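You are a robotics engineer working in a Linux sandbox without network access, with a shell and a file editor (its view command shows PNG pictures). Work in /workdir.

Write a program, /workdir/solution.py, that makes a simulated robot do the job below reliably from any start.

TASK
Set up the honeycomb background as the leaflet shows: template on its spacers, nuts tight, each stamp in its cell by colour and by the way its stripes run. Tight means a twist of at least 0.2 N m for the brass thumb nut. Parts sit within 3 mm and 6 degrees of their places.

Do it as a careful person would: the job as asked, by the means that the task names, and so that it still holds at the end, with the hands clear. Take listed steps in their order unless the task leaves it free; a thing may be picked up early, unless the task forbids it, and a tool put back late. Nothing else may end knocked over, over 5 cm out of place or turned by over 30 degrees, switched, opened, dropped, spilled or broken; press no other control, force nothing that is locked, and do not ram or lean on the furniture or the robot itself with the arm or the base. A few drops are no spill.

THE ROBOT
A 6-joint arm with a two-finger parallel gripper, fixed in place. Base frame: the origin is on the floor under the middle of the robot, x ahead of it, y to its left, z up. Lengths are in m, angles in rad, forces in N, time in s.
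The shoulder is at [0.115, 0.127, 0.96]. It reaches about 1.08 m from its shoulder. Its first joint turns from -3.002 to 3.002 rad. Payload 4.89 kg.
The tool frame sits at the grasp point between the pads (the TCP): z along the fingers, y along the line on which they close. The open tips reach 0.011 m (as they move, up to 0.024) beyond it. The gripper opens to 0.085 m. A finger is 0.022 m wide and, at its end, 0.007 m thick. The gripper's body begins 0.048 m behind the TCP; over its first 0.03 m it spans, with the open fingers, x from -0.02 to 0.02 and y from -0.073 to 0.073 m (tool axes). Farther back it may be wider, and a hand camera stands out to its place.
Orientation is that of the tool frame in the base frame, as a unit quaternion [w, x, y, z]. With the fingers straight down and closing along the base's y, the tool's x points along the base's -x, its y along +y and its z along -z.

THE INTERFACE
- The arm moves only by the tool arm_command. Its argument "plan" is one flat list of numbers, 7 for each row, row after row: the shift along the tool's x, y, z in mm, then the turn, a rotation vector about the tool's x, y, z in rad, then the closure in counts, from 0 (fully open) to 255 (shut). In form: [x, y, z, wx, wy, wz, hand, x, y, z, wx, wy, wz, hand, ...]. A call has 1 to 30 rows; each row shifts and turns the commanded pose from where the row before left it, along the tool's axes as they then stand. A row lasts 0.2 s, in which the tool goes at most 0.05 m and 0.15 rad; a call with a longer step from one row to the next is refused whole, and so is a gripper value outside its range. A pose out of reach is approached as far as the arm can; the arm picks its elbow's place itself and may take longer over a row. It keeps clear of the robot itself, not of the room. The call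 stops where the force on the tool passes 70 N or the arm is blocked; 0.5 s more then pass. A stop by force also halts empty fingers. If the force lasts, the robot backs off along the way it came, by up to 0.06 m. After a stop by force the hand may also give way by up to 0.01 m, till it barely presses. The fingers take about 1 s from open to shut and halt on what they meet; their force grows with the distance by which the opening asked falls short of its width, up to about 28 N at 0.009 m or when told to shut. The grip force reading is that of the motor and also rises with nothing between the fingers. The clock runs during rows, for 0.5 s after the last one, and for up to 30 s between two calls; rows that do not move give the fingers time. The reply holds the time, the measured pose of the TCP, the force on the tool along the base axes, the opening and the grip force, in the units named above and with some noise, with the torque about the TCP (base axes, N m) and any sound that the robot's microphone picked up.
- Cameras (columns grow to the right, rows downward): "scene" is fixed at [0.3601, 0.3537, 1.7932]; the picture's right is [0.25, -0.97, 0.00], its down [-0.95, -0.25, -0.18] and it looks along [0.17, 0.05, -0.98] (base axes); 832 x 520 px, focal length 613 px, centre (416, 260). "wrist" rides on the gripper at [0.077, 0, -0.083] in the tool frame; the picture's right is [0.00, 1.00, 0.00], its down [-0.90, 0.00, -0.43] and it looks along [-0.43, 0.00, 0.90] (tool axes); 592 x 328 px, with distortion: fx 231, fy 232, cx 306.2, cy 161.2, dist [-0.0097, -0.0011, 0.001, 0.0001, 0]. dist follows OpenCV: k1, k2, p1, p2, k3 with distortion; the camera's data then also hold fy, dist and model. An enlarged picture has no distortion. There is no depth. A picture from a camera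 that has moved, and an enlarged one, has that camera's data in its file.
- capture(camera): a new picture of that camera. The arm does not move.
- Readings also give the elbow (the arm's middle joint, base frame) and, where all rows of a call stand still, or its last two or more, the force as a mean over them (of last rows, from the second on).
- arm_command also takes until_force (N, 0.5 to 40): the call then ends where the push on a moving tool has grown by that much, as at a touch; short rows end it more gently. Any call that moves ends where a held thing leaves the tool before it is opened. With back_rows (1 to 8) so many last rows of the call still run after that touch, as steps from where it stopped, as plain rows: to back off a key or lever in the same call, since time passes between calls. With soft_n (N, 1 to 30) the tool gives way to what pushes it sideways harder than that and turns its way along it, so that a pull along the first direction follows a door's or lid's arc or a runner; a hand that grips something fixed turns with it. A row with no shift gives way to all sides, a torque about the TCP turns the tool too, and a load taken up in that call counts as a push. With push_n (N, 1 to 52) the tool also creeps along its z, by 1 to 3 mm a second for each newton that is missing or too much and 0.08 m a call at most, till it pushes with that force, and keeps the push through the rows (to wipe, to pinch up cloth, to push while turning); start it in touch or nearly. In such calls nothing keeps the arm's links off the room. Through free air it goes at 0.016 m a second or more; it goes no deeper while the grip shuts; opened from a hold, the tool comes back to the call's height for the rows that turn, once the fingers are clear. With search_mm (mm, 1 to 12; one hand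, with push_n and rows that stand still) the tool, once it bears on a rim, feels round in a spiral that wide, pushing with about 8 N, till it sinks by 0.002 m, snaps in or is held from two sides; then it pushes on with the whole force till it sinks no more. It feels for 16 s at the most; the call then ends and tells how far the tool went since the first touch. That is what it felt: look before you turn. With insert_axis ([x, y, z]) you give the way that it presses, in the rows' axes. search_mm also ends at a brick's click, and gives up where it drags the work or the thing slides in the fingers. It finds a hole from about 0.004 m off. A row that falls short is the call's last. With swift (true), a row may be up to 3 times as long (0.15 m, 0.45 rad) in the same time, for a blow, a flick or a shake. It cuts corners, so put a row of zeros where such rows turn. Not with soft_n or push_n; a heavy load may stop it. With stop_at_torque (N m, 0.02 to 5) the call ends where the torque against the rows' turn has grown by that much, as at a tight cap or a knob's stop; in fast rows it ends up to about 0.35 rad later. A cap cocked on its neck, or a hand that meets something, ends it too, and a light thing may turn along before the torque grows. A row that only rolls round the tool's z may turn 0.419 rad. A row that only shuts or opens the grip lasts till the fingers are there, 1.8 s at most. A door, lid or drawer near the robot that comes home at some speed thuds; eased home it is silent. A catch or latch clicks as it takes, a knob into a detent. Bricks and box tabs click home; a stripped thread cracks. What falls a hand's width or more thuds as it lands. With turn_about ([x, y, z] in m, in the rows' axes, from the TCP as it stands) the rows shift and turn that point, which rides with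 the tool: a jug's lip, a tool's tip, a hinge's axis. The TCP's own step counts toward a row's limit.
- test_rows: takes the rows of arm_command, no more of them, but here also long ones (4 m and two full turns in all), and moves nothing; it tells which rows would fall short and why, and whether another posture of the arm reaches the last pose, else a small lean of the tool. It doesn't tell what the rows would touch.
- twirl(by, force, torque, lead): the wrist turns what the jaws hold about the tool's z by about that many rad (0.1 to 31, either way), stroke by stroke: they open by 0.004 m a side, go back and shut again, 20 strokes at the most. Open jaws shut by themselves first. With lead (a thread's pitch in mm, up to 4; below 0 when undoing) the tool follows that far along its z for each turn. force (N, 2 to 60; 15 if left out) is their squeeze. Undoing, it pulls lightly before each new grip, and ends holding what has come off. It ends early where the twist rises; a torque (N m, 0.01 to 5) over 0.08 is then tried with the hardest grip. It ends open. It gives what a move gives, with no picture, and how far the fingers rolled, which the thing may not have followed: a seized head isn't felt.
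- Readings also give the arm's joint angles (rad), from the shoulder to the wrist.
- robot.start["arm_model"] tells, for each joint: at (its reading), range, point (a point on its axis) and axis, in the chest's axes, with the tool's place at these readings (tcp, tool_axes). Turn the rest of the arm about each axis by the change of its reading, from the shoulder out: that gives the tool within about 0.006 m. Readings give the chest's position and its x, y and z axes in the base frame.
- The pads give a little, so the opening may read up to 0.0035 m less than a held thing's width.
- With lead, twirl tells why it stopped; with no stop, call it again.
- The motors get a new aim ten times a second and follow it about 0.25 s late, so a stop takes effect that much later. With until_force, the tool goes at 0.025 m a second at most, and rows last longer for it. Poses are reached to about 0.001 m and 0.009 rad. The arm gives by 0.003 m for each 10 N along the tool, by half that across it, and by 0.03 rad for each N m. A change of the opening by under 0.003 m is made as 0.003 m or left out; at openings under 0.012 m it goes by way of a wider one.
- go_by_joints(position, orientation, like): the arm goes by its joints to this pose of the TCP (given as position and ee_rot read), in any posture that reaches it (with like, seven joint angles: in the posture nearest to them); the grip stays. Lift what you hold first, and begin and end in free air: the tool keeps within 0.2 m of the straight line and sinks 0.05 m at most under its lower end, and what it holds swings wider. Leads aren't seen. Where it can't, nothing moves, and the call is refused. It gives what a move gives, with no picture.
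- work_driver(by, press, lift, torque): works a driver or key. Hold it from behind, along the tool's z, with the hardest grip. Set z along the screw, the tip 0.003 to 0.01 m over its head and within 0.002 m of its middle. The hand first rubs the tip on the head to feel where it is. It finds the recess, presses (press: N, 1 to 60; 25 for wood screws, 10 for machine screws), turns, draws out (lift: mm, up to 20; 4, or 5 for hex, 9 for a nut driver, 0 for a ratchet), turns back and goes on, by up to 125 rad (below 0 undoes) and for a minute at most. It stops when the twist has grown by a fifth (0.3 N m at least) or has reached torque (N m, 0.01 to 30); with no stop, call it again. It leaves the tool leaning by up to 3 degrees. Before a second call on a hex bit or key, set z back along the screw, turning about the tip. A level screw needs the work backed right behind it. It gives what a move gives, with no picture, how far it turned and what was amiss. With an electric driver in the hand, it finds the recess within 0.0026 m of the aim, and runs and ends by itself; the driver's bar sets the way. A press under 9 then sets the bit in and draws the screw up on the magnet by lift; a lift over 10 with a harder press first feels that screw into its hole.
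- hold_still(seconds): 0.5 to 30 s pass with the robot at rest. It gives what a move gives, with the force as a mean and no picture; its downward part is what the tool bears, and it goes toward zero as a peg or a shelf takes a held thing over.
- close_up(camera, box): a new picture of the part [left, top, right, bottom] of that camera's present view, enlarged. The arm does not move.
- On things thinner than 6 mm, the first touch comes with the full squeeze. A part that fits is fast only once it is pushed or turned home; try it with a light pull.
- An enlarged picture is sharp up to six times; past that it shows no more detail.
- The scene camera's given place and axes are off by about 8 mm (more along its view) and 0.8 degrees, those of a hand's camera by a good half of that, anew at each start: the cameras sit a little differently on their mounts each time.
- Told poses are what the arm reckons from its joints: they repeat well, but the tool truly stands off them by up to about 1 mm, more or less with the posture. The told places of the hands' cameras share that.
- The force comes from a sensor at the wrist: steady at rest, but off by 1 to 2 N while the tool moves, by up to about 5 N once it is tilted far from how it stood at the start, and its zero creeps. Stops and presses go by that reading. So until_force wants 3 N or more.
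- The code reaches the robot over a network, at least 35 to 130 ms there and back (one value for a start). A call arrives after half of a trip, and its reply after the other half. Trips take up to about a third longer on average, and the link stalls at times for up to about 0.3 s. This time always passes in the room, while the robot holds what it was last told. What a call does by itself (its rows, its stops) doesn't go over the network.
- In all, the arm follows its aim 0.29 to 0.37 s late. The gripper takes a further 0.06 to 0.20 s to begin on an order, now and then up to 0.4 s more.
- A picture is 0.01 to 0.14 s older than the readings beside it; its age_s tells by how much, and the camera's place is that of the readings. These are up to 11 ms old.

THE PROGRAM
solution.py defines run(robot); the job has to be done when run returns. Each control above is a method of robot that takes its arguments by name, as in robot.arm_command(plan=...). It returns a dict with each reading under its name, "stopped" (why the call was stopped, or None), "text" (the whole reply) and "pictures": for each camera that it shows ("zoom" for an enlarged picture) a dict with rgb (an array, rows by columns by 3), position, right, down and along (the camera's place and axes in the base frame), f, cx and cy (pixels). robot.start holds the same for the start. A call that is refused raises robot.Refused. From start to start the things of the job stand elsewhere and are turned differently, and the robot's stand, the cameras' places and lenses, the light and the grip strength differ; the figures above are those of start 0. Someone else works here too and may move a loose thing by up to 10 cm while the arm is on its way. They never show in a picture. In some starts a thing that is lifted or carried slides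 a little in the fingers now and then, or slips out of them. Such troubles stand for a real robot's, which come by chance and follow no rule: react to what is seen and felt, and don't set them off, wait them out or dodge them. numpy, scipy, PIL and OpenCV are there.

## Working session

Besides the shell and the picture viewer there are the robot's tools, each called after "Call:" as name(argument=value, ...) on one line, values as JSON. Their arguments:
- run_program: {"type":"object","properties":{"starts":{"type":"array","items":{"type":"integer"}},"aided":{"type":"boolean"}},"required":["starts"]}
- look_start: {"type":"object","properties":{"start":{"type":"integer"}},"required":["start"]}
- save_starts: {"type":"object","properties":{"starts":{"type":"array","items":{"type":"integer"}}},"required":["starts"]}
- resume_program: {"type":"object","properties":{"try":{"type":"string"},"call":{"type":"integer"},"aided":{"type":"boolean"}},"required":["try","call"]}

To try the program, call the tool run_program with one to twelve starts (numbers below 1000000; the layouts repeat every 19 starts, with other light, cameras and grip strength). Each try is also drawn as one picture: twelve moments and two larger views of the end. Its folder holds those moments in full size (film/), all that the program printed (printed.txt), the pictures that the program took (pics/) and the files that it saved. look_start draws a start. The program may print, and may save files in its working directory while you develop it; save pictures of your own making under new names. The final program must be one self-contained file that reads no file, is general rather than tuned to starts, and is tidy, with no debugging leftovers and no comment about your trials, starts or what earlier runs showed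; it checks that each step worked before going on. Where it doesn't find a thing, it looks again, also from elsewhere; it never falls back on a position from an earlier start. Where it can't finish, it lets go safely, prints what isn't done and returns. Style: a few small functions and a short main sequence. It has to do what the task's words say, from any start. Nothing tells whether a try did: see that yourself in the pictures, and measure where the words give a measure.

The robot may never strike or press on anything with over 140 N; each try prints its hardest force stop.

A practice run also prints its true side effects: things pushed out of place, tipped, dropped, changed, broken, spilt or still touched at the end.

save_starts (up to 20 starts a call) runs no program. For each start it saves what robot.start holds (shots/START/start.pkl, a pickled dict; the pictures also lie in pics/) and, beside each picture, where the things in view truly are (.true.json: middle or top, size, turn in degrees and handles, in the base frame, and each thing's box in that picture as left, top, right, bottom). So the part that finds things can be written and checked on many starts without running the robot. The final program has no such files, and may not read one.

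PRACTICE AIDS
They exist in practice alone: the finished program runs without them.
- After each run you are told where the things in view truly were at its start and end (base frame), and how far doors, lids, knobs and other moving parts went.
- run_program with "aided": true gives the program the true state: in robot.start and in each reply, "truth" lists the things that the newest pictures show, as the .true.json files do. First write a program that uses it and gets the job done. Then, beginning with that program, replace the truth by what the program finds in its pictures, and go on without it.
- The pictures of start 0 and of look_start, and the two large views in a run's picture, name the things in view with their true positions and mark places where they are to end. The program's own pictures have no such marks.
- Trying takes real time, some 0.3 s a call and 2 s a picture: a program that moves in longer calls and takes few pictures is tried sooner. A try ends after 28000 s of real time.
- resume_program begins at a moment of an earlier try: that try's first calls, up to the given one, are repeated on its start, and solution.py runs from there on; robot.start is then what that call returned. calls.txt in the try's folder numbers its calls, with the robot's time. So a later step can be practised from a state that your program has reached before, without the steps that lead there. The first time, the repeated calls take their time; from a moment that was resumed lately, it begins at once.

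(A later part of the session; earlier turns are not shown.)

View /tmp/m.png

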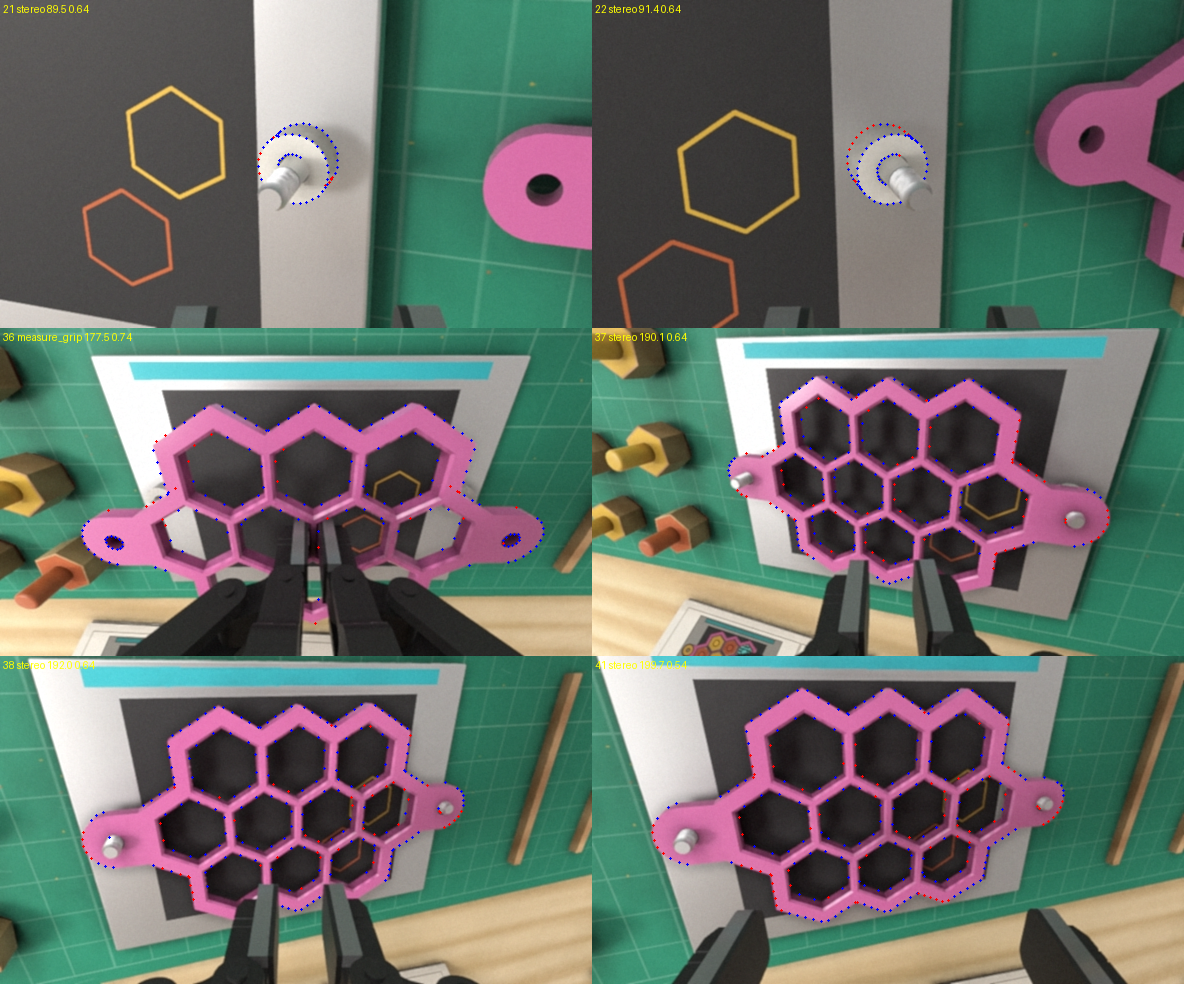

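```bash
cd /workdir && awk '$2>176 && $2<187' runs/020_start191/calls.txt; grep -h "send.*until_force': 5" runs/020_*/log.txt runs/019*/log.txt runs/017*/log.txt | awk '{for(i=1;i<=NF;i++) if($i=="w") w=$(i+1); print}' | sed -e 's/.*at \[/[/; s/stopped.*//' | grep "w 0.0[01]" | sed 's/  */ /g' | head -40
cat > solution.py <<'EOF'
def run(robot):
    def show(n, r): print(n, [round(v*1000,1) for v in r['position']], r['contact_force'], r['wrist_torque'], r['stopped'] and r['stopped'][:60])
    show('start', robot.start)
    Z=[0,0,0,0,0,0,255]
    for name, rows in (('y', [(0,1.2,0),(0,-2.4,0),(0,1.2,0)]), ('x', [(1.2,0,0),(-2.4,0,0),(1.2,0,0)]), ('yaw', [(0,0,.01),(0,0,-.02),(0,0,.01)])):
        plan=[]
        for x,y,w in rows: plan += [x/2,y/2,0,0,0,w/2,255]*2+Z
        show(name, robot.arm_command(plan=plan+Z, push_n=5))
    r=robot.arm_command(plan=Z*2, push_n=6, search_mm=2); show('search', r)
    robot.arm_command(plan=[0,0,0,0,0,0,200]); robot.arm_command(plan=[0,0,-40,0,0,0,200])
EOF
```

```text
109 176.4 s arm_command
110 177.5 s arm_command
111 177.6 s close_up
112 179.4 s arm_command
113 181.6 s arm_command
114 182.9 s arm_command
115 184.2 s arm_command
116 185.4 s arm_command
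117 186.5 s arm_command
[ 0.3 0.3 36. ] [-7. 17. 8.] F [-0.4, 0.3, 0.6] w 0.0065 
[-0.3 0.2 36. ] [-1. 13. 3.] F [-0.2, 0.3, 1.9] w 0.0059 
[ 0.1 0.4 35.4] [-10. 13. 1.] F [0.2, 1.0, 1.5] w 0.0059 
[-0.2 0.5 36.1] [-12. 12. 1.] F [0.1, 0.6, 1.7] w 0.0059 
[-0.3 0.2 41.4] [-15. 5. -0.] F [0.7, 0.5, 1.5] w 0.0059 
[-0.2 1. 38.5] [-3. 12. 0.] F [0.5, -0.3, 0.5] w 0.0061 
[-0.1 0.4 35. ] [13. 1. -4.] F [-0.6, 0.1, 1.6] w 0.0061 
[-0.1 0.7 34.7] [-20. 11. 0.] F [-0.6, 0.8, 2.2] w 0.0061 
[-101.3 -0.8 43.9] [ 9. 15. 243.] F [-0.1, 0.3, 0.0] w 0.0187 
[98.8 -0.5 43.1] [ 1. 9. -24.] F [0.1, 0.0, 0.6] w 0.0195 
[-0.6 0.6 39.3] [ 5. 4. -0.] F [-0.1, -0.4, 0.7] w 0.006 
[-61.1 2.5 55.1] [ 15. 21. -394.] F [-0.1, 0.5, 0.4] w 0.0147 
[ 0.1 1.1 50.8] [ 2. 10. 4.] F [-0.3, -0.1, -0.3] w 0.006 
[-0.1 0.4 39.1] [10. 2. 1.] F [-0.3, 0.1, 0.4] w 0.0065 
[99.3 0.1 42.9] [10. -4. 68.] F [0.7, -0.1, 0.2] w 0.0197 
[-100.5 -0.8 43.5] [ 9. 4. -94.] F [0.3, -0.2, 1.2] w 0.0184 
[-0.4 1. 39.4] [ 5. 13. -0.] F [0.1, -0.4, 0.3] w 0.0064 
[100. -1.2 43. ] [-4. -2. -1.] F [0.0, 0.2, 0.4] w 0.0182 
[-0.5 0.6 34.7] [-4. 9. -4.] F [0.3, 0.3, 0.8] w 0.0061 
[-0. 0.6 34.4] [10. -2. -3.] F [0.3, -0.1, -0.2] w 0.0061 
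[-100.1 -1.2 42.8] [ 7. -1. 196.] F [0.6, 0.1, 0.6] w 0.0185 
[-0.2 -0. 36.6] [-4. -2. 0.] F [0.1, 0.3, 0.9] w 0.0064 
```

```bash
cd /workdir; ls; ls dev src runs | head -100; cat solution.py; wc -l src/*.py
```

```text
dev
pics
runs
shots
solution.py
src
start0
dev:
bench.py
cal1.py
cal2.py
cal3.py
col.py
dims.py
drops.py
ed.py
last_dev.py
lg.sh
lib0.py
lib1.py
mont.py
mv.py
mv2.py
nonuts.py
notwirl.py
off.py
p1.py
p2.py
p3.py
p4.py
rec1.py
shim.py
show.py
summ.py
t_board.py
t_dims.py
t_fit.py
t_floor.py
t_insp.py
t_insp2.py
t_nut.py
t_nut2.py
t_plan.py
t_refit.py
t_search.py
t_spots.py
t_teal.py
t_tpl.py
vis0.py
win.sh

runs:
002_start1
003_start0
005_start0
006_start19
006_start2
007_start2
008_start2
008_start21
009_start2
011_start107
011_start98
012_start114
012_start117
012_start118
012_start120
012_start122
012_start123
012_start124
012_start125
012_start126
012_start127
012_start128
012_start131
013_start117
014_start114
014_start118
014_start124
014_start125
014_start126
014_start127
014_start131
015_start2
016_start3
016_start7
017_start3
017_start7
018_start3
019_start10
019_start17
019_start4
020_start190
020_start191
020_start194
020_start196
020_start198
020_start199
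020_start201
020_start202
020_start203
020_start204
020_start206
020_start208

src:
a.py
def run(robot):
    def show(n, r): print(n, [round(v*1000,1) for v in r['position']], r['contact_force'], r['wrist_torque'], r['stopped'] and r['stopped'][:60])
    show('start', robot.start)
    Z=[0,0,0,0,0,0,255]
    for name, rows in (('y', [(0,1.2,0),(0,-2.4,0),(0,1.2,0)]), ('x', [(1.2,0,0),(-2.4,0,0),(1.2,0,0)]), ('yaw', [(0,0,.01),(0,0,-.02),(0,0,.01)])):
        plan=[]
        for x,y,w in rows: plan += [x/2,y/2,0,0,0,w/2,255]*2+Z
        show(name, robot.arm_command(plan=plan+Z, push_n=5))
    r=robot.arm_command(plan=Z*2, push_n=6, search_mm=2); show('search', r)
    robot.arm_command(plan=[0,0,0,0,0,0,200]); robot.arm_command(plan=[0,0,-40,0,0,0,200])
  207 src/a.py
  143 src/b.py
  100 src/c.py
   91 src/d.py
  160 src/e.py
  223 src/f.py
   38 src/g.py
  962 total
```

```bash
cd /workdir; cat src/a.py src/b.py src/c.py
```

```text
"""Sets up the honeycomb background: spacers, template, thumb nuts, then the stamps row by row.

All places are in the work frame: origin in the middle of the paper, x to the right, y to the back.
Parts are found by colour and measured by fitting their edges to pictures of the hand camera.
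"""
from dataclasses import dataclass
from itertools import pairwise, product

import cv2
import numpy as np
from numpy.linalg import inv, norm
from scipy.ndimage import maximum_filter, maximum_filter1d
from scipy.spatial.transform import Rotation

BOARD, BOARD_MIDDLE = np.array([.78, .33]), np.array([0, -.045, -.011])
PLATFORM, PAPER_SIZE = np.array([.24, .17]), np.array([.172, .136])
TABLE_HEIGHT, STUD_HEIGHT, STUDS = -.020, .031, (-.1, .1)
CELLS = [(.04 * (i - (count - 1) / 2), .03464 * row) for row, count in ((1, 3), (0, 4), (-1, 3))
         for i in range(count)]
DOWN = np.array([[0, -1, 0, 0], [-1, 0, 0, 0], [0, 0, -1, 0], [0, 0, 0, 1.]])
SLIGHT = .36  # the most that the hand may lean against a part which it seats
CHANCE = np.random.default_rng(0)
COLOURS = {  # lowest and highest hue, saturation and value
    'mat': ((135, .35, .1), (172, 1, 9)),
    'wood': ((22, .2, .2), (50, .56, 9)),
    'white': ((0, 0, .3), (360, .27, 9)),
    'pink': ((295, .25, .15), (352, 1, 9)),
    'gold': ((30, .48, .15), (60, 1, 9)),
    'copper': ((4, .5, .15), (26, 1, 9)),
    'teal': ((130, .2, .15), (210, 1, 9)),
}


class Missed(Exception):
    """An attempt went wrong, and the step has to begin again."""


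class Unfinished(Exception):
    """A step cannot be done."""


# ---------------------------------------------------------------- geometry

def frame(place=(0, 0, 0), turn=(0, 0, 0)):
    pose = np.eye(4)
    pose[:3, :3], pose[:3, 3] = Rotation.from_rotvec(turn).as_matrix(), place
    return pose


def spun(angle):
    return frame(turn=(0, 0, angle))


def pitched(angle):
    return frame(turn=(0, angle, 0))


def raised(pose, height):
    return frame((0, 0, height)) @ pose


def at_height(pose, height):
    return raised(pose, height - pose[2, 3])


def turn_of(pose):
    return Rotation.from_matrix(pose[:3, :3]).as_rotvec()


def tilt_of(pose):
    return np.arccos(np.clip(pose[2, 2], -1, 1))


def between(start, end, share):
    turned = start @ frame(turn=turn_of(inv(start) @ end) * share)
    return frame((end - start)[:3, 3] * share) @ turned


def apply(pose, points):
    return np.asarray(points) @ pose[:3, :3].T + pose[:3, 3]


def unit(vectors):
    return vectors / (norm(vectors, axis=-1, keepdims=True) + 1e-12)


def ring(sides, radius, middle=(0, 0)):
    angles = (np.arange(sides) + .5) * 2 * np.pi / sides
    return np.c_[np.cos(angles), np.sin(angles)] * radius + middle


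def hexagon(across, middle=(0, 0)):
    return ring(6, across / 3 ** .5, middle)


def rectangle(size):
    return np.array([(1, 1), (-1, 1), (-1, -1), (1, -1)]) * size / 2


def flat(points, height):
    return np.concatenate([points, np.full_like(points[..., :1], height)], axis=-1)


def grid(middle, half, step):
    """Points of a level raster around a place, as rows by columns by 3."""
    x, y = (np.arange(-h, h, step) for h in np.broadcast_to(half, 2))
    return flat(np.dstack(np.meshgrid(x, y)), 0) + middle


def solid(corners, bottom, top):
    """The planes of a convex prism; a point inside is below all of them."""
    normals = unit(np.cross(flat(np.roll(corners, -1, 0) - corners, 0), (0, 0, 1)))
    sides = np.c_[normals, -(normals[:, :2] * corners).sum(1)]
    return np.vstack([sides, (0, 0, 1, -top), (0, 0, -1, bottom)])


def hidden(points, eye, solids):
    """Which points have one of the solids between them and the eye."""
    rays, covered = unit(eye - points), np.zeros(points.shape[:-1], bool)
    for planes in solids:
        slope = rays @ planes[:, :3].T + 1e-12
        crossing = -(points @ planes[:, :3].T + planes[:, 3] + .0002) / slope
        enters = np.where(slope < 0, crossing, 0).max(-1)
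        covered |= enters < np.where(slope > 0, crossing, 1).min(-1)
    return covered


FIELD = grid((0, -.05, 0), (.52, .25), .002)  # the raster of a relief: the heights of what is on the table


def clearances(relief, points):
    """How high the points are above a relief."""
    cells = np.round((points - FIELD[0, 0])[..., :2] / .002).astype(int).clip(0, np.array(relief.T.shape) - 1)
    return points[..., 2] - relief[cells[..., 1], cells[..., 0]]


def edges(corners, bottom, top, sharp=False, hollow=False, spacing=.004):
    """Points on a prism's edges, each with its direction and the normals of the faces beside it.

    An edge counts where it is in outline; a sharp top rim counts from everywhere.
    """
    runs, up, found = flat(np.roll(corners, -1, 0) - corners, 0), np.array([0, 0, 1.]), []
    normals = unit(np.cross(runs, up)) * (-1 if hollow else 1)
    for corner, run, normal, before in zip(corners, runs, normals, np.roll(normals, 1, 0)):
        count = int(np.ceil(norm(run) / spacing))
        for share in (np.arange(count) + .5) / count:
            found.append((flat(corner, top) + share * run, unit(run), up, -up if sharp else normal))
            if top > bottom:
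                found.append((flat(corner, bottom) + share * run, unit(run), -up, normal))
        for height in np.arange(bottom + .001, top, .002):
            found.append((flat(corner, height), up, normal, before))
    return np.array(found)


def rim(corners, height):
    return edges(corners, height, height, sharp=True)


def template_edges():
    """The template's outline, the walls of its cells and the rims of its holes."""
    outer = np.vstack([edges(hexagon(.0522, cell), 0, .008, spacing=.006) for cell in CELLS])
    outer = outer[(norm(outer[:, :1, :2] - CELLS, axis=2).min(1) > .026) & (abs(outer[:, 0, 1]) > .015)]
    ears = np.vstack([edges(ring(24, .015, (x, 0)), 0, .008) for x in STUDS])
    found = np.vstack([outer, ears[abs(ears[:, 0, 0]) > .1]]
                      + [edges(hexagon(.0346, cell), 0, .0065, hollow=True, spacing=.01) for cell in CELLS]
                      + [rim(ring(12, .0041, (x, 0)), .008) for x in STUDS])
    return found[found[:, 1, 2] == 0]


@dataclass(eq=False)
class Shape:
    """A part's model, with its foot at the origin."""
    name: str
    bodies: list  # prisms: corners, bottom, top, and whether the top rim is sharp
    rims: list  # further edges, as of holes and labels
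    size: float = 0  # its largest extent
    area: float = 0  # of its coloured patch from above, in square millimetres
    heart: float = 0  # the height at which that patch seems to lie
    width: float = 0  # between the pads
    grasp: float = 0  # the height at which the pads hold it
    depth: float = 0  # how far their tips reach past that
    entry: float = STUD_HEIGHT  # the height of its foot where it meets its stud or cell
    folds: int = 36  # in how many ways it may be turned in its seat
    cover: list = None  # outlines and heights of prisms that cover it in its seat

    def __post_init__(self):
        self.cover = self.cover or [(ends + .0015 * unit(ends), top + .003) for ends, _, top, *_ in self.bodies]
        self.solids = [solid(*body[:3]) for body in self.bodies]
        self.edges = np.vstack([edges(*body) for body in self.bodies] + self.rims)


PAPER = Shape('paper', [], [rim(rectangle(PAPER_SIZE), 0)])
SPACER = Shape('spacer', [(ring(32, .0101), 0, .0102, True)],
               [rim(ring(32, .0101), 0), rim(ring(24, .0044), 0), rim(ring(24, .0044), .0102)],
               size=.022, area=280, heart=.006, width=.02, grasp=.005, depth=.0035)
NUT = Shape('thumb nut', [(ring(32, .0138), .006, .0151, True), (ring(32, .0086), 0, .006)],
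            [rim(ring(24, .0042), 0), rim(ring(24, .0042), .016)],
            size=.03, area=480, heart=.0105, width=.027, grasp=.011, depth=.006)
STAMP = Shape('stamp', [(hexagon(.0342), .0035, .024), (ring(32, .0075), .024, .049)],
              [rim(hexagon(.0316), .0244)],
              size=.05, area=950, heart=.028, width=.015, grasp=.04, depth=.01, entry=.018, folds=6)
TEMPLATE = Shape('template', [], [template_edges()],
                 size=.23, area=11000, heart=.009, width=.006, grasp=.004, depth=.007, folds=2,
                 cover=[(hexagon(.0522, cell), .008) for cell in CELLS] + [(ring(12, .015, (x, 0)), .008) for x in STUDS])
TEMPLATE_SLAB = solid(rectangle(np.array([.23, .13])), 0, .008)


# ---------------------------------------------------------------- pictures

def camera_pose(picture):
    axes = np.column_stack([picture['right'], picture['down'], picture['along']])
    return frame(picture['position'], Rotation.from_matrix(axes).as_rotvec())


def sample(image, pixels):
    table = pixels.reshape(len(pixels), -1, 2).astype(np.float32)
    values = cv2.remap(image, table, None, cv2.INTER_LINEAR, borderValue=(np.nan,) * 3)
    return values.reshape(*pixels.shape[:-1], 3)


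def coloured(rgb, name):
    hsv = cv2.cvtColor(np.nan_to_num(rgb).reshape(-1, 1, 3), cv2.COLOR_RGB2HSV).reshape(rgb.shape)
    low, high = COLOURS[name]
    return ((hsv >= low) & (hsv <= high)).all(-1)


def cleaned(mask, gap, thinnest):
    """A mask with its narrow gaps closed and its thin parts taken away."""
    closed = cv2.morphologyEx(np.uint8(mask), cv2.MORPH_CLOSE, np.ones((gap, gap)))
    return cv2.morphologyEx(closed, cv2.MORPH_OPEN, np.ones((thinnest, thinnest)))


def blobs(mask, gap, thinnest):
    """The patches of a mask as arrays of (column, row), the largest first."""
    count, labels = cv2.connectedComponents(cleaned(mask, gap, thinnest))
    patches = [np.argwhere(labels == label)[:, ::-1] for label in range(1, count)]
    return sorted(patches, key=len, reverse=True)


class View:
    """A picture, its camera's pose, and the solids that block its sight."""

    def __init__(self, picture, pose, blocks=()):
        self.pose, self.blocks = pose, list(blocks)
        self.focal, self.centre = picture['f'], np.array([picture['cx'], picture['cy']]) - .5
        self.rgb = cv2.GaussianBlur(np.float32(picture['rgb'] / 255), (0, 0), .7)

    def colours(self, points):
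        seen = apply(inv(self.pose), points)
        return sample(self.rgb, seen[..., :2] / seen[..., 2:] * self.focal + self.centre)

    def rays(self, pixels):
        return flat((pixels - self.centre) / self.focal, 1) @ self.pose[:3, :3].T

    def unblocked(self, points, mask):
        """The mask less the points whose rays meet a block on their way down to the template's top."""
        eye, rays = self.pose[:3, 3], points[mask] - self.pose[:3, 3]
        mask[mask] = ~hidden(eye + rays * np.maximum(1, (.017 - eye[2]) / rays[:, 2:]), eye, self.blocks)
        return mask


def match(view, shape, pose, reach):
    """Seeks a picture edge within reach of each visible model point.

    Returns the points, the directions sought in, the offsets found and how clear each edge is.
    """
    eye = apply(inv(pose), view.pose[:3, 3])
    sides = np.einsum('nk,njk->nj', eye - shape.edges[:, 0], shape.edges[:, 2:])
    points, runs = shape.edges[sides.prod(1) < 0, :2].transpose(1, 0, 2)
    shown = ~hidden(points, eye, shape.solids + [planes @ pose for planes in view.blocks])
    points, runs = points[shown], runs[shown]
    if not len(points):
        return points, points, np.zeros(0), np.zeros(0)
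    across = unit(np.cross(runs, eye - points))
    pixel = norm(eye) / view.focal
    step = max(reach / 8, pixel)
    offsets = np.arange(-10, 11) * step
    lines = points[:, None] + across[:, None] * offsets[:, None]
    strips = np.stack([lines + runs[:, None] * pixel * k for k in (-2, 0, 2)], axis=2)
    tones = np.sqrt(view.colours(apply(pose, strips))).mean(2)
    contrast = np.nan_to_num(norm(tones[:, 2:] - tones[:, :-2], axis=2))
    before, peak, after = contrast[:, :-2], contrast[:, 1:-1], contrast[:, 2:]
    places = offsets[2:-2] + step * (before - after) / 2 / np.minimum(before - 2 * peak + after, -1e-6)
    clear = ((peak >= before) & (peak > after)) * peak ** 2 / (peak ** 2 + .025 ** 2)
    best = np.arange(len(points)), np.argmax(clear * peak ** .5 * np.exp(-(places / reach) ** 2), 1)
    return points, across, places[best], clear[best]


def levers(points, directions):
    """How far a small shift and turn moves each point along its direction."""
    return np.c_[directions, np.cross(points, directions)]


def solve(slopes, offsets, weights, scale, damping):
    """Damped least squares that gives little weight to offsets beyond the scale."""
    change = np.zeros(slopes.shape[1])
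    for loose in (3, 1.5, 1):
        trust = weights / (1 + ((offsets - slopes @ change) / scale / loose) ** 2)
        change = np.linalg.solve(slopes.T * trust @ slopes + np.diag(damping), slopes.T * trust @ offsets)
    return change


def fit(views, shape, pose, reaches=(.004, .003, .002, .0015, .001, .0006, .0006)):
    """Moves a shape onto its edges in the views.

    Returns the pose and the share of edges that agree, counted in the direction where it is least.
    """
    for reach in reaches:
        points, across, offsets, clear = map(np.concatenate, zip(*(match(v, shape, pose, reach) for v in views)))
        change = solve(levers(points, across), offsets, clear, reach / 3, [.01] * 3 + [reach ** 2 * 20] * 3)
        pose = pose @ frame(change[:3], change[3:])
    agreeing = clear * np.exp(-((offsets - levers(points, across) @ change) / .0004) ** 2)
    facing = (across @ pose[:2, :3].T @ ring(12, 1).T) ** 4
    return pose, (agreeing @ facing / np.maximum(facing.sum(0), 36 if len(views) > 1 else 6)).min()


def calibrate(views):
    """From views of the paper: the hand camera's error, the paper's pose and the share that agrees."""
    told, error, paper = [view.pose for view in views], np.eye(4), np.eye(4)
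    for reach in (.012, .012, .008, .004, .002, .001, .001):
        terms = []
        for view, pose in zip(views, told):
            view.pose = pose @ error
            points, across, offsets, clear = match(view, PAPER, paper, reach)
            seen = inv(view.pose) @ paper
            slopes = np.c_[-levers(apply(seen, points), across @ seen[:3, :3].T), levers(points, across)]
            terms.append((slopes[:, [0, 1, 2, 3, 4, 5, 6, 7, 8, 11]], offsets, clear))
        slopes, offsets, clear = map(np.concatenate, zip(*terms))
        change = solve(slopes, offsets, clear, reach / 3, [1e-4] * 10)
        error, paper = error @ frame(change[:3], change[3:6]), paper @ frame(change[6:9], (0, 0, change[9]))
    return error, paper, np.mean(clear * (abs(offsets) < .0006))


def paper_by_board(view):
    """The paper's rough pose in the base frame from the outline of the green board, or None."""
    patches = blobs(coloured(view.rgb, 'mat'), 1, 3)
    if not patches or len(patches[0]) < 2000:
        return None
    rays = view.rays(np.vstack([patch for patch in patches if len(patch) > len(patches[0]) / 10]))
    middle, size, angle = cv2.minAreaRect(np.float32(rays[:, :2] / -rays[:, 2:]))
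    scales = BOARD / sorted(size, reverse=True)
    if abs(scales[0] / scales[1] - 1) > .15:
        return None
    heading = np.radians(angle + 90 * (size[1] > size[0]))
    board = frame(view.pose[:3, 3] + scales.min() * np.r_[middle, -1], (0, 0, heading))
    if board[:2, 1] @ board[:2, 3] < 0:
        board = board @ spun(np.pi)
    return board @ frame(-BOARD_MIDDLE)


# ---------------------------------------------------------------- the arm

def tip_reach(opening):
    """How far the fingertips stand beyond the grasp point."""
    return (.05715 ** 2 - (opening / 2 - .0055) ** 2) ** .5 - .03315


def finger_solids(opening):
    tip, half = tip_reach(opening), opening / 2
    planes = np.array([(1, 0, .12, -.012 - .12 * tip), (-1, 0, .12, -.012 - .12 * tip), (0, 0, 1, -tip - .001),
                       (0, 0, -1, -.1), (0, -1, 0, half - .001), (0, 1, .7, -half - .014 - .7 * tip)])
    return [planes, planes * (1, -1, 1, 1)]


class Arm:
    """The robot, moved and read in the work frame."""

    def __init__(self, robot):
        self.robot, self.reply, self.closure = robot, robot.start, 0
        self.origin, self.camera_error = np.eye(4), np.eye(4)
        self.relief = TABLE_HEIGHT + 4 * np.maximum(FIELD[..., 1] - .14, 0)  # the leaflet is behind the board
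        self.blocks, self.surveys = [], {}
        self.near = self.source = np.array([0, -.2, 0])  # where a part was last, and where it was taken from
        self.mount = inv(self.pose) @ camera_pose(robot.start['pictures']['wrist'])

    @property
    def pose(self):
        turn = Rotation.from_quat(np.roll(self.reply['ee_rot'], -1)).as_rotvec()
        return inv(self.origin) @ frame(self.reply['position'], turn)

    @property
    def opening(self):
        return self.reply['grip_width']

    def reaches(self, pose):
        """Whether the elbow and the last joint allow this pose of the tool."""
        tool = self.origin @ pose
        wrist = tool[:3, 3] - .242 * tool[:3, 2] - (.06, 0, .96)
        heading = np.arctan2(wrist[1], wrist[0]) - np.arcsin(min(1, .134 / norm(wrist[:2])))
        outward = unit(np.cross(tool[:3, 2], (-np.sin(heading), np.cos(heading), 0)))
        return .3 < norm(wrist - .1 * outward) < .812 and tool[:3, 0] @ outward < .6

    def note(self, corners, top):
        """Notes a thing that stays where it is, to be kept clear of and to be passed over in pictures."""
        planes = solid(corners, TABLE_HEIGHT, top - .0015)
        inside = (FIELD @ planes[:-2, :3].T + planes[:-2, 3] < .001).all(-1)
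        self.relief[inside] = np.maximum(self.relief[inside], top)
        self.blocks.append(planes)

    def ground(self, points):
        return points - clearances(self.relief, points)[..., None] * (0, 0, 1)

    def send(self, rows, **options):
        plan = [float(value) for row in rows for value in (*row, self.closure)]
        self.reply = self.robot.arm_command(plan=plan, **options)
        return not self.reply['stopped']

    def move(self, *goals, step=.04, **options):
        """Goes straight through the goals; False if something ended the move early."""
        rows, start = [], self.pose
        for goal in goals:
            shift, turn = (inv(start) @ goal)[:3, 3], turn_of(inv(start) @ goal)
            count = int(max(norm(shift) / step, norm(turn) / .14)) + 1
            rows += [(*shift @ frame(turn=turn * i / count)[:3, :3] * 1000 / count, *turn / count)
                     for i in range(count)]
            start = goal
        rows.append([0] * 6)
        return all(self.send(rows[i:i + 30], **options) for i in range(0, len(rows), 30))

    def travel(self, goal, height=.11):
        """Goes to the goal without sinking below the height on the way."""
        ends = [at_height(pose, height) for pose in (self.pose, goal) if pose[2, 3] < height]
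        return self.move(*(end for end in ends for _ in range(2)), goal)

    def open_to(self, opening):
        self.closure = int(np.clip((.0852 - opening) / .0003335, 0, 255))
        self.send([[0] * 6])

    def point_at(self, target, distance, spin=0, pitch=0, roll=0):
        """Points the tool at the target from a distance, leaning outward as far as the reach needs."""
        for lean in np.arange(0, .8, .1):
            pose = (frame(target, (lean, 0, 0)) @ spun(spin) @ DOWN @ frame(turn=(roll, pitch, 0))
                    @ frame((0, 0, -distance)))
            if self.reaches(pose):
                break
        self.travel(pose)

    def look(self, target=None, field=0):
        """A picture of the hand camera, enlarged to a field so high around the target."""
        box = np.array([0, 0, 592, 328])
        if field:
            seen = apply(inv(self.pose @ self.mount @ self.camera_error), target)
            half = box[2:] / 2 * np.clip(231 * field / seen[2] / 328, 1 / 6, 1)
            middle = np.clip(231 * seen[:2] / seen[2] + (306, 161), half, box[2:] - half)
            box = np.r_[middle - half, middle + half]
        picture = self.robot.close_up(camera='wrist', box=[int(v) for v in box])['pictures']['zoom']
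        fingers = [planes @ inv(self.pose) for planes in finger_solids(self.opening)]
        return View(picture, inv(self.origin) @ camera_pose(picture) @ self.camera_error, fingers + self.blocks)
```

```bash
cd /workdir; cat src/d.py src/e.py
```

```text
# ---------------------------------------------------------------- the workplace and the leaflet

def locate_board(arm):
    """Sets the work frame roughly by the scene camera, swinging the arm out of its view if need be."""
    picture, home = arm.robot.start['pictures']['scene'], arm.pose
    for swing in (.6, -.6, 0):
        paper = paper_by_board(View(picture, camera_pose(picture)))
        if paper is not None:
            arm.origin = paper
            return
        arm.move(raised(home, .08), raised(spun(swing) @ home, .08))
        picture = arm.robot.capture(camera='scene')['pictures']['scene']
    raise Unfinished('the green board is not to be seen')


def locate_paper(arm):
    """Puts the work frame on the paper and measures how the hand camera sits on its mount."""
    for distance in (.26, .3, .22):
        arm.point_at((0, -.09, 0), distance)
        view = arm.look()
        view.pose = arm.origin @ view.pose
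        paper = paper_by_board(view)
        if paper is not None:
            arm.origin = paper
        views = []
        for x, *angles in ((0, 0, .15, 0), (-.13, 0, 0, 0), (0, -1.3, 0, 0), (0, 0, 0, .4), (0, 0, -.35, 0),
                           (0, 0, 0, -.4), (0, 1.3, 0, 0), (.13, 0, 0, 0)):
            arm.point_at((x, -.02, 0), .13, *angles)
            views.append(arm.look((0, 0, 0), .22))
        error, paper, share = calibrate(views)
        if share > .7:
            arm.origin, arm.camera_error = arm.origin @ paper, arm.camera_error @ error
            return
    raise Unfinished('the paper on the platform is not to be made out')


def read_label(colours_at):
    """A stamp's colour, the share of its label that has it, and the heading of its stripes."""
    points = grid(0, .014, .001).reshape(-1, 3)
    points = points[abs(norm(points, axis=1) - .011) < .003]
    colours = colours_at(points)
    share, colour = max((coloured(colours, name).mean(), name) for name in ('gold', 'copper', 'teal'))
    changes = {heading: np.nansum(abs(colours_at(points + apply(spun(heading), (.003, 0, 0))) - colours))
               for heading in (0, np.pi / 3, -np.pi / 3)}
    return colour, share, min(changes, key=changes.get)


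def drawings(view):
    """The pink patches of a picture, the largest first."""
    patches = blobs(coloured(view.rgb, 'pink'), 9, 1)
    return [patch for patch in patches if len(patch) > 60 and np.ptp(patch, axis=0).min() > 12]


def spread(points):
    """The middle of the points' hull, and the root of its second moments."""
    m = cv2.moments(cv2.convexHull(np.float32(points)))
    moments = np.array([[m['mu20'], m['mu11']], [m['mu11'], m['mu02']]]) / m['m00']
    return np.array([m['m10'], m['m01']]) / m['m00'], np.linalg.cholesky(moments)


def read_drawing(view, patch):
    """Lays the template over a drawing. Returns how well it fits there and the labels in its cells."""
    outline = np.vstack([hexagon(.051, cell) for cell in CELLS] + [rectangle(np.array([.182, .024]))])
    walls = np.vstack([rim(hexagon(.046, cell), 0)[:, 0] for cell in CELLS])
    walls = walls[norm(walls[:, None, :2] - CELLS, axis=2).min(1) > .0229]
    ruler = np.linspace((-.08, -.0776, 0), (.08, -.0776, 0), 20)
    (middle, drawn), true = spread(patch), spread(outline * 1000)[1] / 1000

    def colours_at(points, turn):
        mapping = drawn @ spun(turn)[:2, :2] @ np.diag([1, -1]) @ inv(true)
        return sample(view.rgb, points[:, :2] @ mapping.T + middle)

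    score, turn = max((coloured(colours_at(walls, turn), 'pink').mean()
                       * coloured(colours_at(ruler, turn), 'teal').mean(), turn)
                      for turn in np.radians(np.arange(360)))
    return score, [read_label(lambda points: colours_at(points + (*cell, 0), turn)) for cell in CELLS]


def read_leaflet(arm):
    """The colour and the heading of the stripes for each cell, from the leaflet's view from above."""
    for x, distance in ((.08, .2), (.16, .17), (0, .22), (-.1, .2)):
        arm.point_at((x, .2, .03), distance, pitch=-.45)
        overview = arm.look()
        for patch in drawings(overview)[:5]:
            view = arm.look(overview.pose[:3, 3] + overview.rays(patch.mean(0)), .4)
            for score, labels in (read_drawing(view, found) for found in drawings(view)):
                if score > .45 and min(share for _, share, _ in labels) > .4:
                    return [(colour, heading) for colour, _, heading in labels]
    raise Unfinished('the leaflet is not to be read')


# ---------------------------------------------------------------- finding parts

def patches_of(view, points, colour):
    """The patches of a raster that have the colour and stand out from the ground around them."""
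    rgb = np.nan_to_num(view.colours(points)) + .004
    ground = cv2.medianBlur(np.uint8(rgb.clip(0, 1) * 255), 61) / 255 + .004
    mask = view.unblocked(points, coloured(rgb, colour))
    if colour == 'white':
        mask &= rgb[..., 2] > 1.2 * ground[..., 2]
    if colour in ('gold', 'copper'):
        mask &= rgb[..., 2] / rgb[..., 0] < .72 * ground[..., 2] / ground[..., 0]
    if colour == 'teal':  # bluer than the mat, and wider than the platform's ruler
        mat = view.rgb[coloured(view.rgb, 'mat')]
        mask = cleaned(mask & (rgb[..., 2] / rgb[..., 1] > 1.13 * np.median([.8, *mat[:, 2] / mat[:, 1]])), 3, 11)
    return [points[patch[:, 1], patch[:, 0]] for patch in blobs(mask, 3, 3)]


def changes(view, earlier, points):
    """The patches of a raster that look other than in an earlier view from the same place."""
    ratio = np.nan_to_num(np.log((view.colours(points) + .05) / (earlier.colours(points) + .05)))
    mask = view.unblocked(points, abs(ratio - np.median(ratio, axis=(0, 1))).max(2) > .1)
    return [points[patch[:, 1], patch[:, 0]] for patch in blobs(cleaned(mask, 1, 3), 9, 3)]


def triangulate(views, points):
    """Where the rays from two views through their points come nearest to each other."""
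    eyes = np.array([view.pose[:3, 3] for view in views])
    rays = points - eyes
    lengths = np.linalg.lstsq(rays.T * (1, -1), eyes[1] - eyes[0])[0]
    return (eyes + rays * lengths[:, None]).mean(0)


def tumble(shape, start):
    """A random pose of a part around the patch that was taken for its heart, half the time on its side."""
    turn = spun(CHANCE.uniform(0, 2 * np.pi)) @ pitched(np.pi / 2)
    if CHANCE.random() < .5:
        turn = frame(turn=Rotation.random(random_state=CHANCE).as_rotvec())
    height = CHANCE.uniform(0, .045) if shape is STAMP else shape.heart  # its knob or its rubber may be the patch
    return frame(apply(start, (0, 0, shape.heart))) @ turn @ frame((0, 0, -height))


def best_pose(views, shape, start, tumbled):
    """Fits a shape from many guesses near a start, and in any tilt if it may have tumbled.

    Returns the best pose and its share.
    """
    heart, found = frame((0, 0, shape.heart)), []
    leaders, sway = [start], np.array([0, 0, .015] if tumbled else [.003] * 3) / shape.size
    for batch in range(19 if tumbled else 3):
        for i in range(30):
            guess = leaders[i % len(leaders)] @ heart @ frame(turn=CHANCE.normal(0, sway)) @ inv(heart)
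            if tumbled and batch % 3:
                guess = tumble(shape, start)
            shift = frame(CHANCE.normal(0, .004 * CHANCE.random(), 3))
            found.append(fit(views, shape, shift @ guess, (.006, .004, .003, .002, .001, .0006, .0006)))
        found.sort(key=lambda fitted: -fitted[1])
        if found[2][1] > max(.56, found[0][1] - .03):
            break
        leaders, sway = [pose for pose, _ in found[:3]], np.full(3, .008 / shape.size)
    return found[0]


def stereo(arm, shape, spot):
    """Close views of a spot from its left and from its right."""
    views = []
    for roll in (.3, -.3):
        arm.point_at(spot, .11, roll=roll)
        views.append(arm.look(spot, .08 + shape.size / 2))
    return views


def label_of(views, stamp):
    """The colour and the heading of the stripes of a stamp with this pose."""
    def colours_at(points):
        points = apply(stamp, points + (0, 0, .0244))
        return np.vstack([view.colours(points) for view in views])
    return read_label(colours_at)[::2]


def guess_pose(views, shape, colour, spot):
    """A part standing where the views show its colour nearest to a spot, or else on the spot itself."""
    heading = 0
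    for _ in range(2):
        points = grid(spot, .04 + shape.size / 2, .001)
        patches = [min((patch for patch in patches_of(view, points, colour) if .2 < len(patch) / shape.area < 3),
                       key=lambda patch: norm(patch.mean(0) - spot), default=[]) for view in views]
        if all(len(patch) and norm(patch.mean(0) - spot) < .01 + shape.size / 2 for patch in patches):
            spot = triangulate(views, np.array([patch.mean(0) for patch in patches]))
            along = np.linalg.eigh(np.cov(patches[0].T))[1][:, -1]
            heading = np.arctan2(along[1], along[0])
    return frame(spot - (0, 0, shape.heart), (0, 0, heading))


def inspect(arm, views, shape, colour, spot):
    """The pose of the part that two close views show near a spot, or None if there is none."""
    pose, share = best_pose(views, shape, guess_pose(views, shape, colour, spot), tumbled=True)
    heading = label_of(views, pose)[1] if colour == 'teal' else 0
    sunk = np.mean(clearances(arm.relief.clip(max=0), apply(pose, shape.edges[:, 0])) < -.003)
    body = apply(pose, .8 * shape.edges[:, 0] + (0, 0, .2 * shape.heart))
    filled = min(coloured(view.colours(body), colour).mean() for view in views)
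    return pose @ spun(heading) if share > .45 and sunk < .15 and filled > .35 else None


def on_platform(place, margin):
    return (abs(place[:2]) < PLATFORM / 2 + margin).all()


def doubt_of(arm, shape, patch, area):
    """How unlike the part a patch is, by its size and its place.

    A stray part on the platform is in the way and comes first, but white patches there are mostly its own.
    """
    middle = patch.mean(0)
    distance = norm((middle - arm.near)[:2])
    doubt = abs(np.log(len(patch) / area)) + 1.5 * distance + 30 * max(abs(middle[0]) - .46, 0)
    if shape is SPACER:
        return doubt + 10 * distance * on_platform(middle, .02)
    return doubt - 1.5 * on_platform(middle, 0)


def survey(arm, shape, colour, x, spin):
    """Looks down from a station. Returns the view and the spots where the part may be, the likeliest first."""
    arm.open_to(.085)
    arm.point_at((x, -.125, 0), .23, spin, pitch=.1)
    view, heart = arm.look(), (0, 0, shape.heart)
    points = arm.ground(grid((x, -.05, 0), (.26, .19), .001)).clip(max=(1, 1, 0)) + heart
    spots = [(doubt_of(arm, shape, patch, shape.area), *patch.mean(0)) for patch in patches_of(view, points, colour)]
    if shape is SPACER:  # on the platform its colour does not give it away, but the change and its shadow do
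        patches = changes(view, arm.surveys.setdefault((x, spin), view), grid(heart, PLATFORM / 2 + .01, .001))
        spots += [(doubt_of(arm, shape, patch, 2.5 * shape.area) / 2, *patch.mean(0)) for patch in patches]
    return view, sorted(spots)


def find(arm, shape, colour):
    """Looks over the table from one station after another. Returns a part's pose and the views of it."""
    stations = sorted((0, -.14, .14, -.28, .28, -.38, .38), key=lambda x: abs(x - arm.near[0]))
    rounds = [((0, 0), x) for x in stations[:3] if on_platform(arm.near, .04) and shape is not SPACER]
    for (spin, limit), x in rounds + list(product(((0, 1), (0, 2), (.5, 2), (-.5, 3)), stations)):
        view, spots = survey(arm, shape, colour, x, spin)
        for doubt, *spot in spots[:3]:
            if doubt < limit:
                views = stereo(arm, shape, spot)
                pose = inspect(arm, views, shape, colour, np.array(spot))
                if pose is not None:
                    return pose, views + [view]
    raise Unfinished(f'no {colour} {shape.name} is to be found')


def relief_around(arm, views, shape, pose):
    """The relief with the height of a stamp wherever no view shows bare ground, but for the part itself."""
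    points, on_mat = arm.ground(FIELD), arm.relief > TABLE_HEIGHT
    colours = [view.colours(points) for view in views]
    bare = np.any([np.where(on_mat, coloured(rgb, 'mat'), coloured(rgb, 'wood')) for rgb in colours], axis=0)
    taken = ~bare & (arm.relief < 0) & (FIELD[..., 1] > -.235)
    own = [planes @ inv(pose) - (0, 0, 0, .003) for planes in shape.solids or [TEMPLATE_SLAB]]
    taken[taken] = ~np.all([hidden(points[taken], view.pose[:3, 3], own) for view in views[:2]], axis=0)
    taken[taken] = ~hidden(points[taken], views[2].pose[:3, 3], arm.blocks)
    return arm.relief + .05 * cleaned(taken, 1, 3)
```

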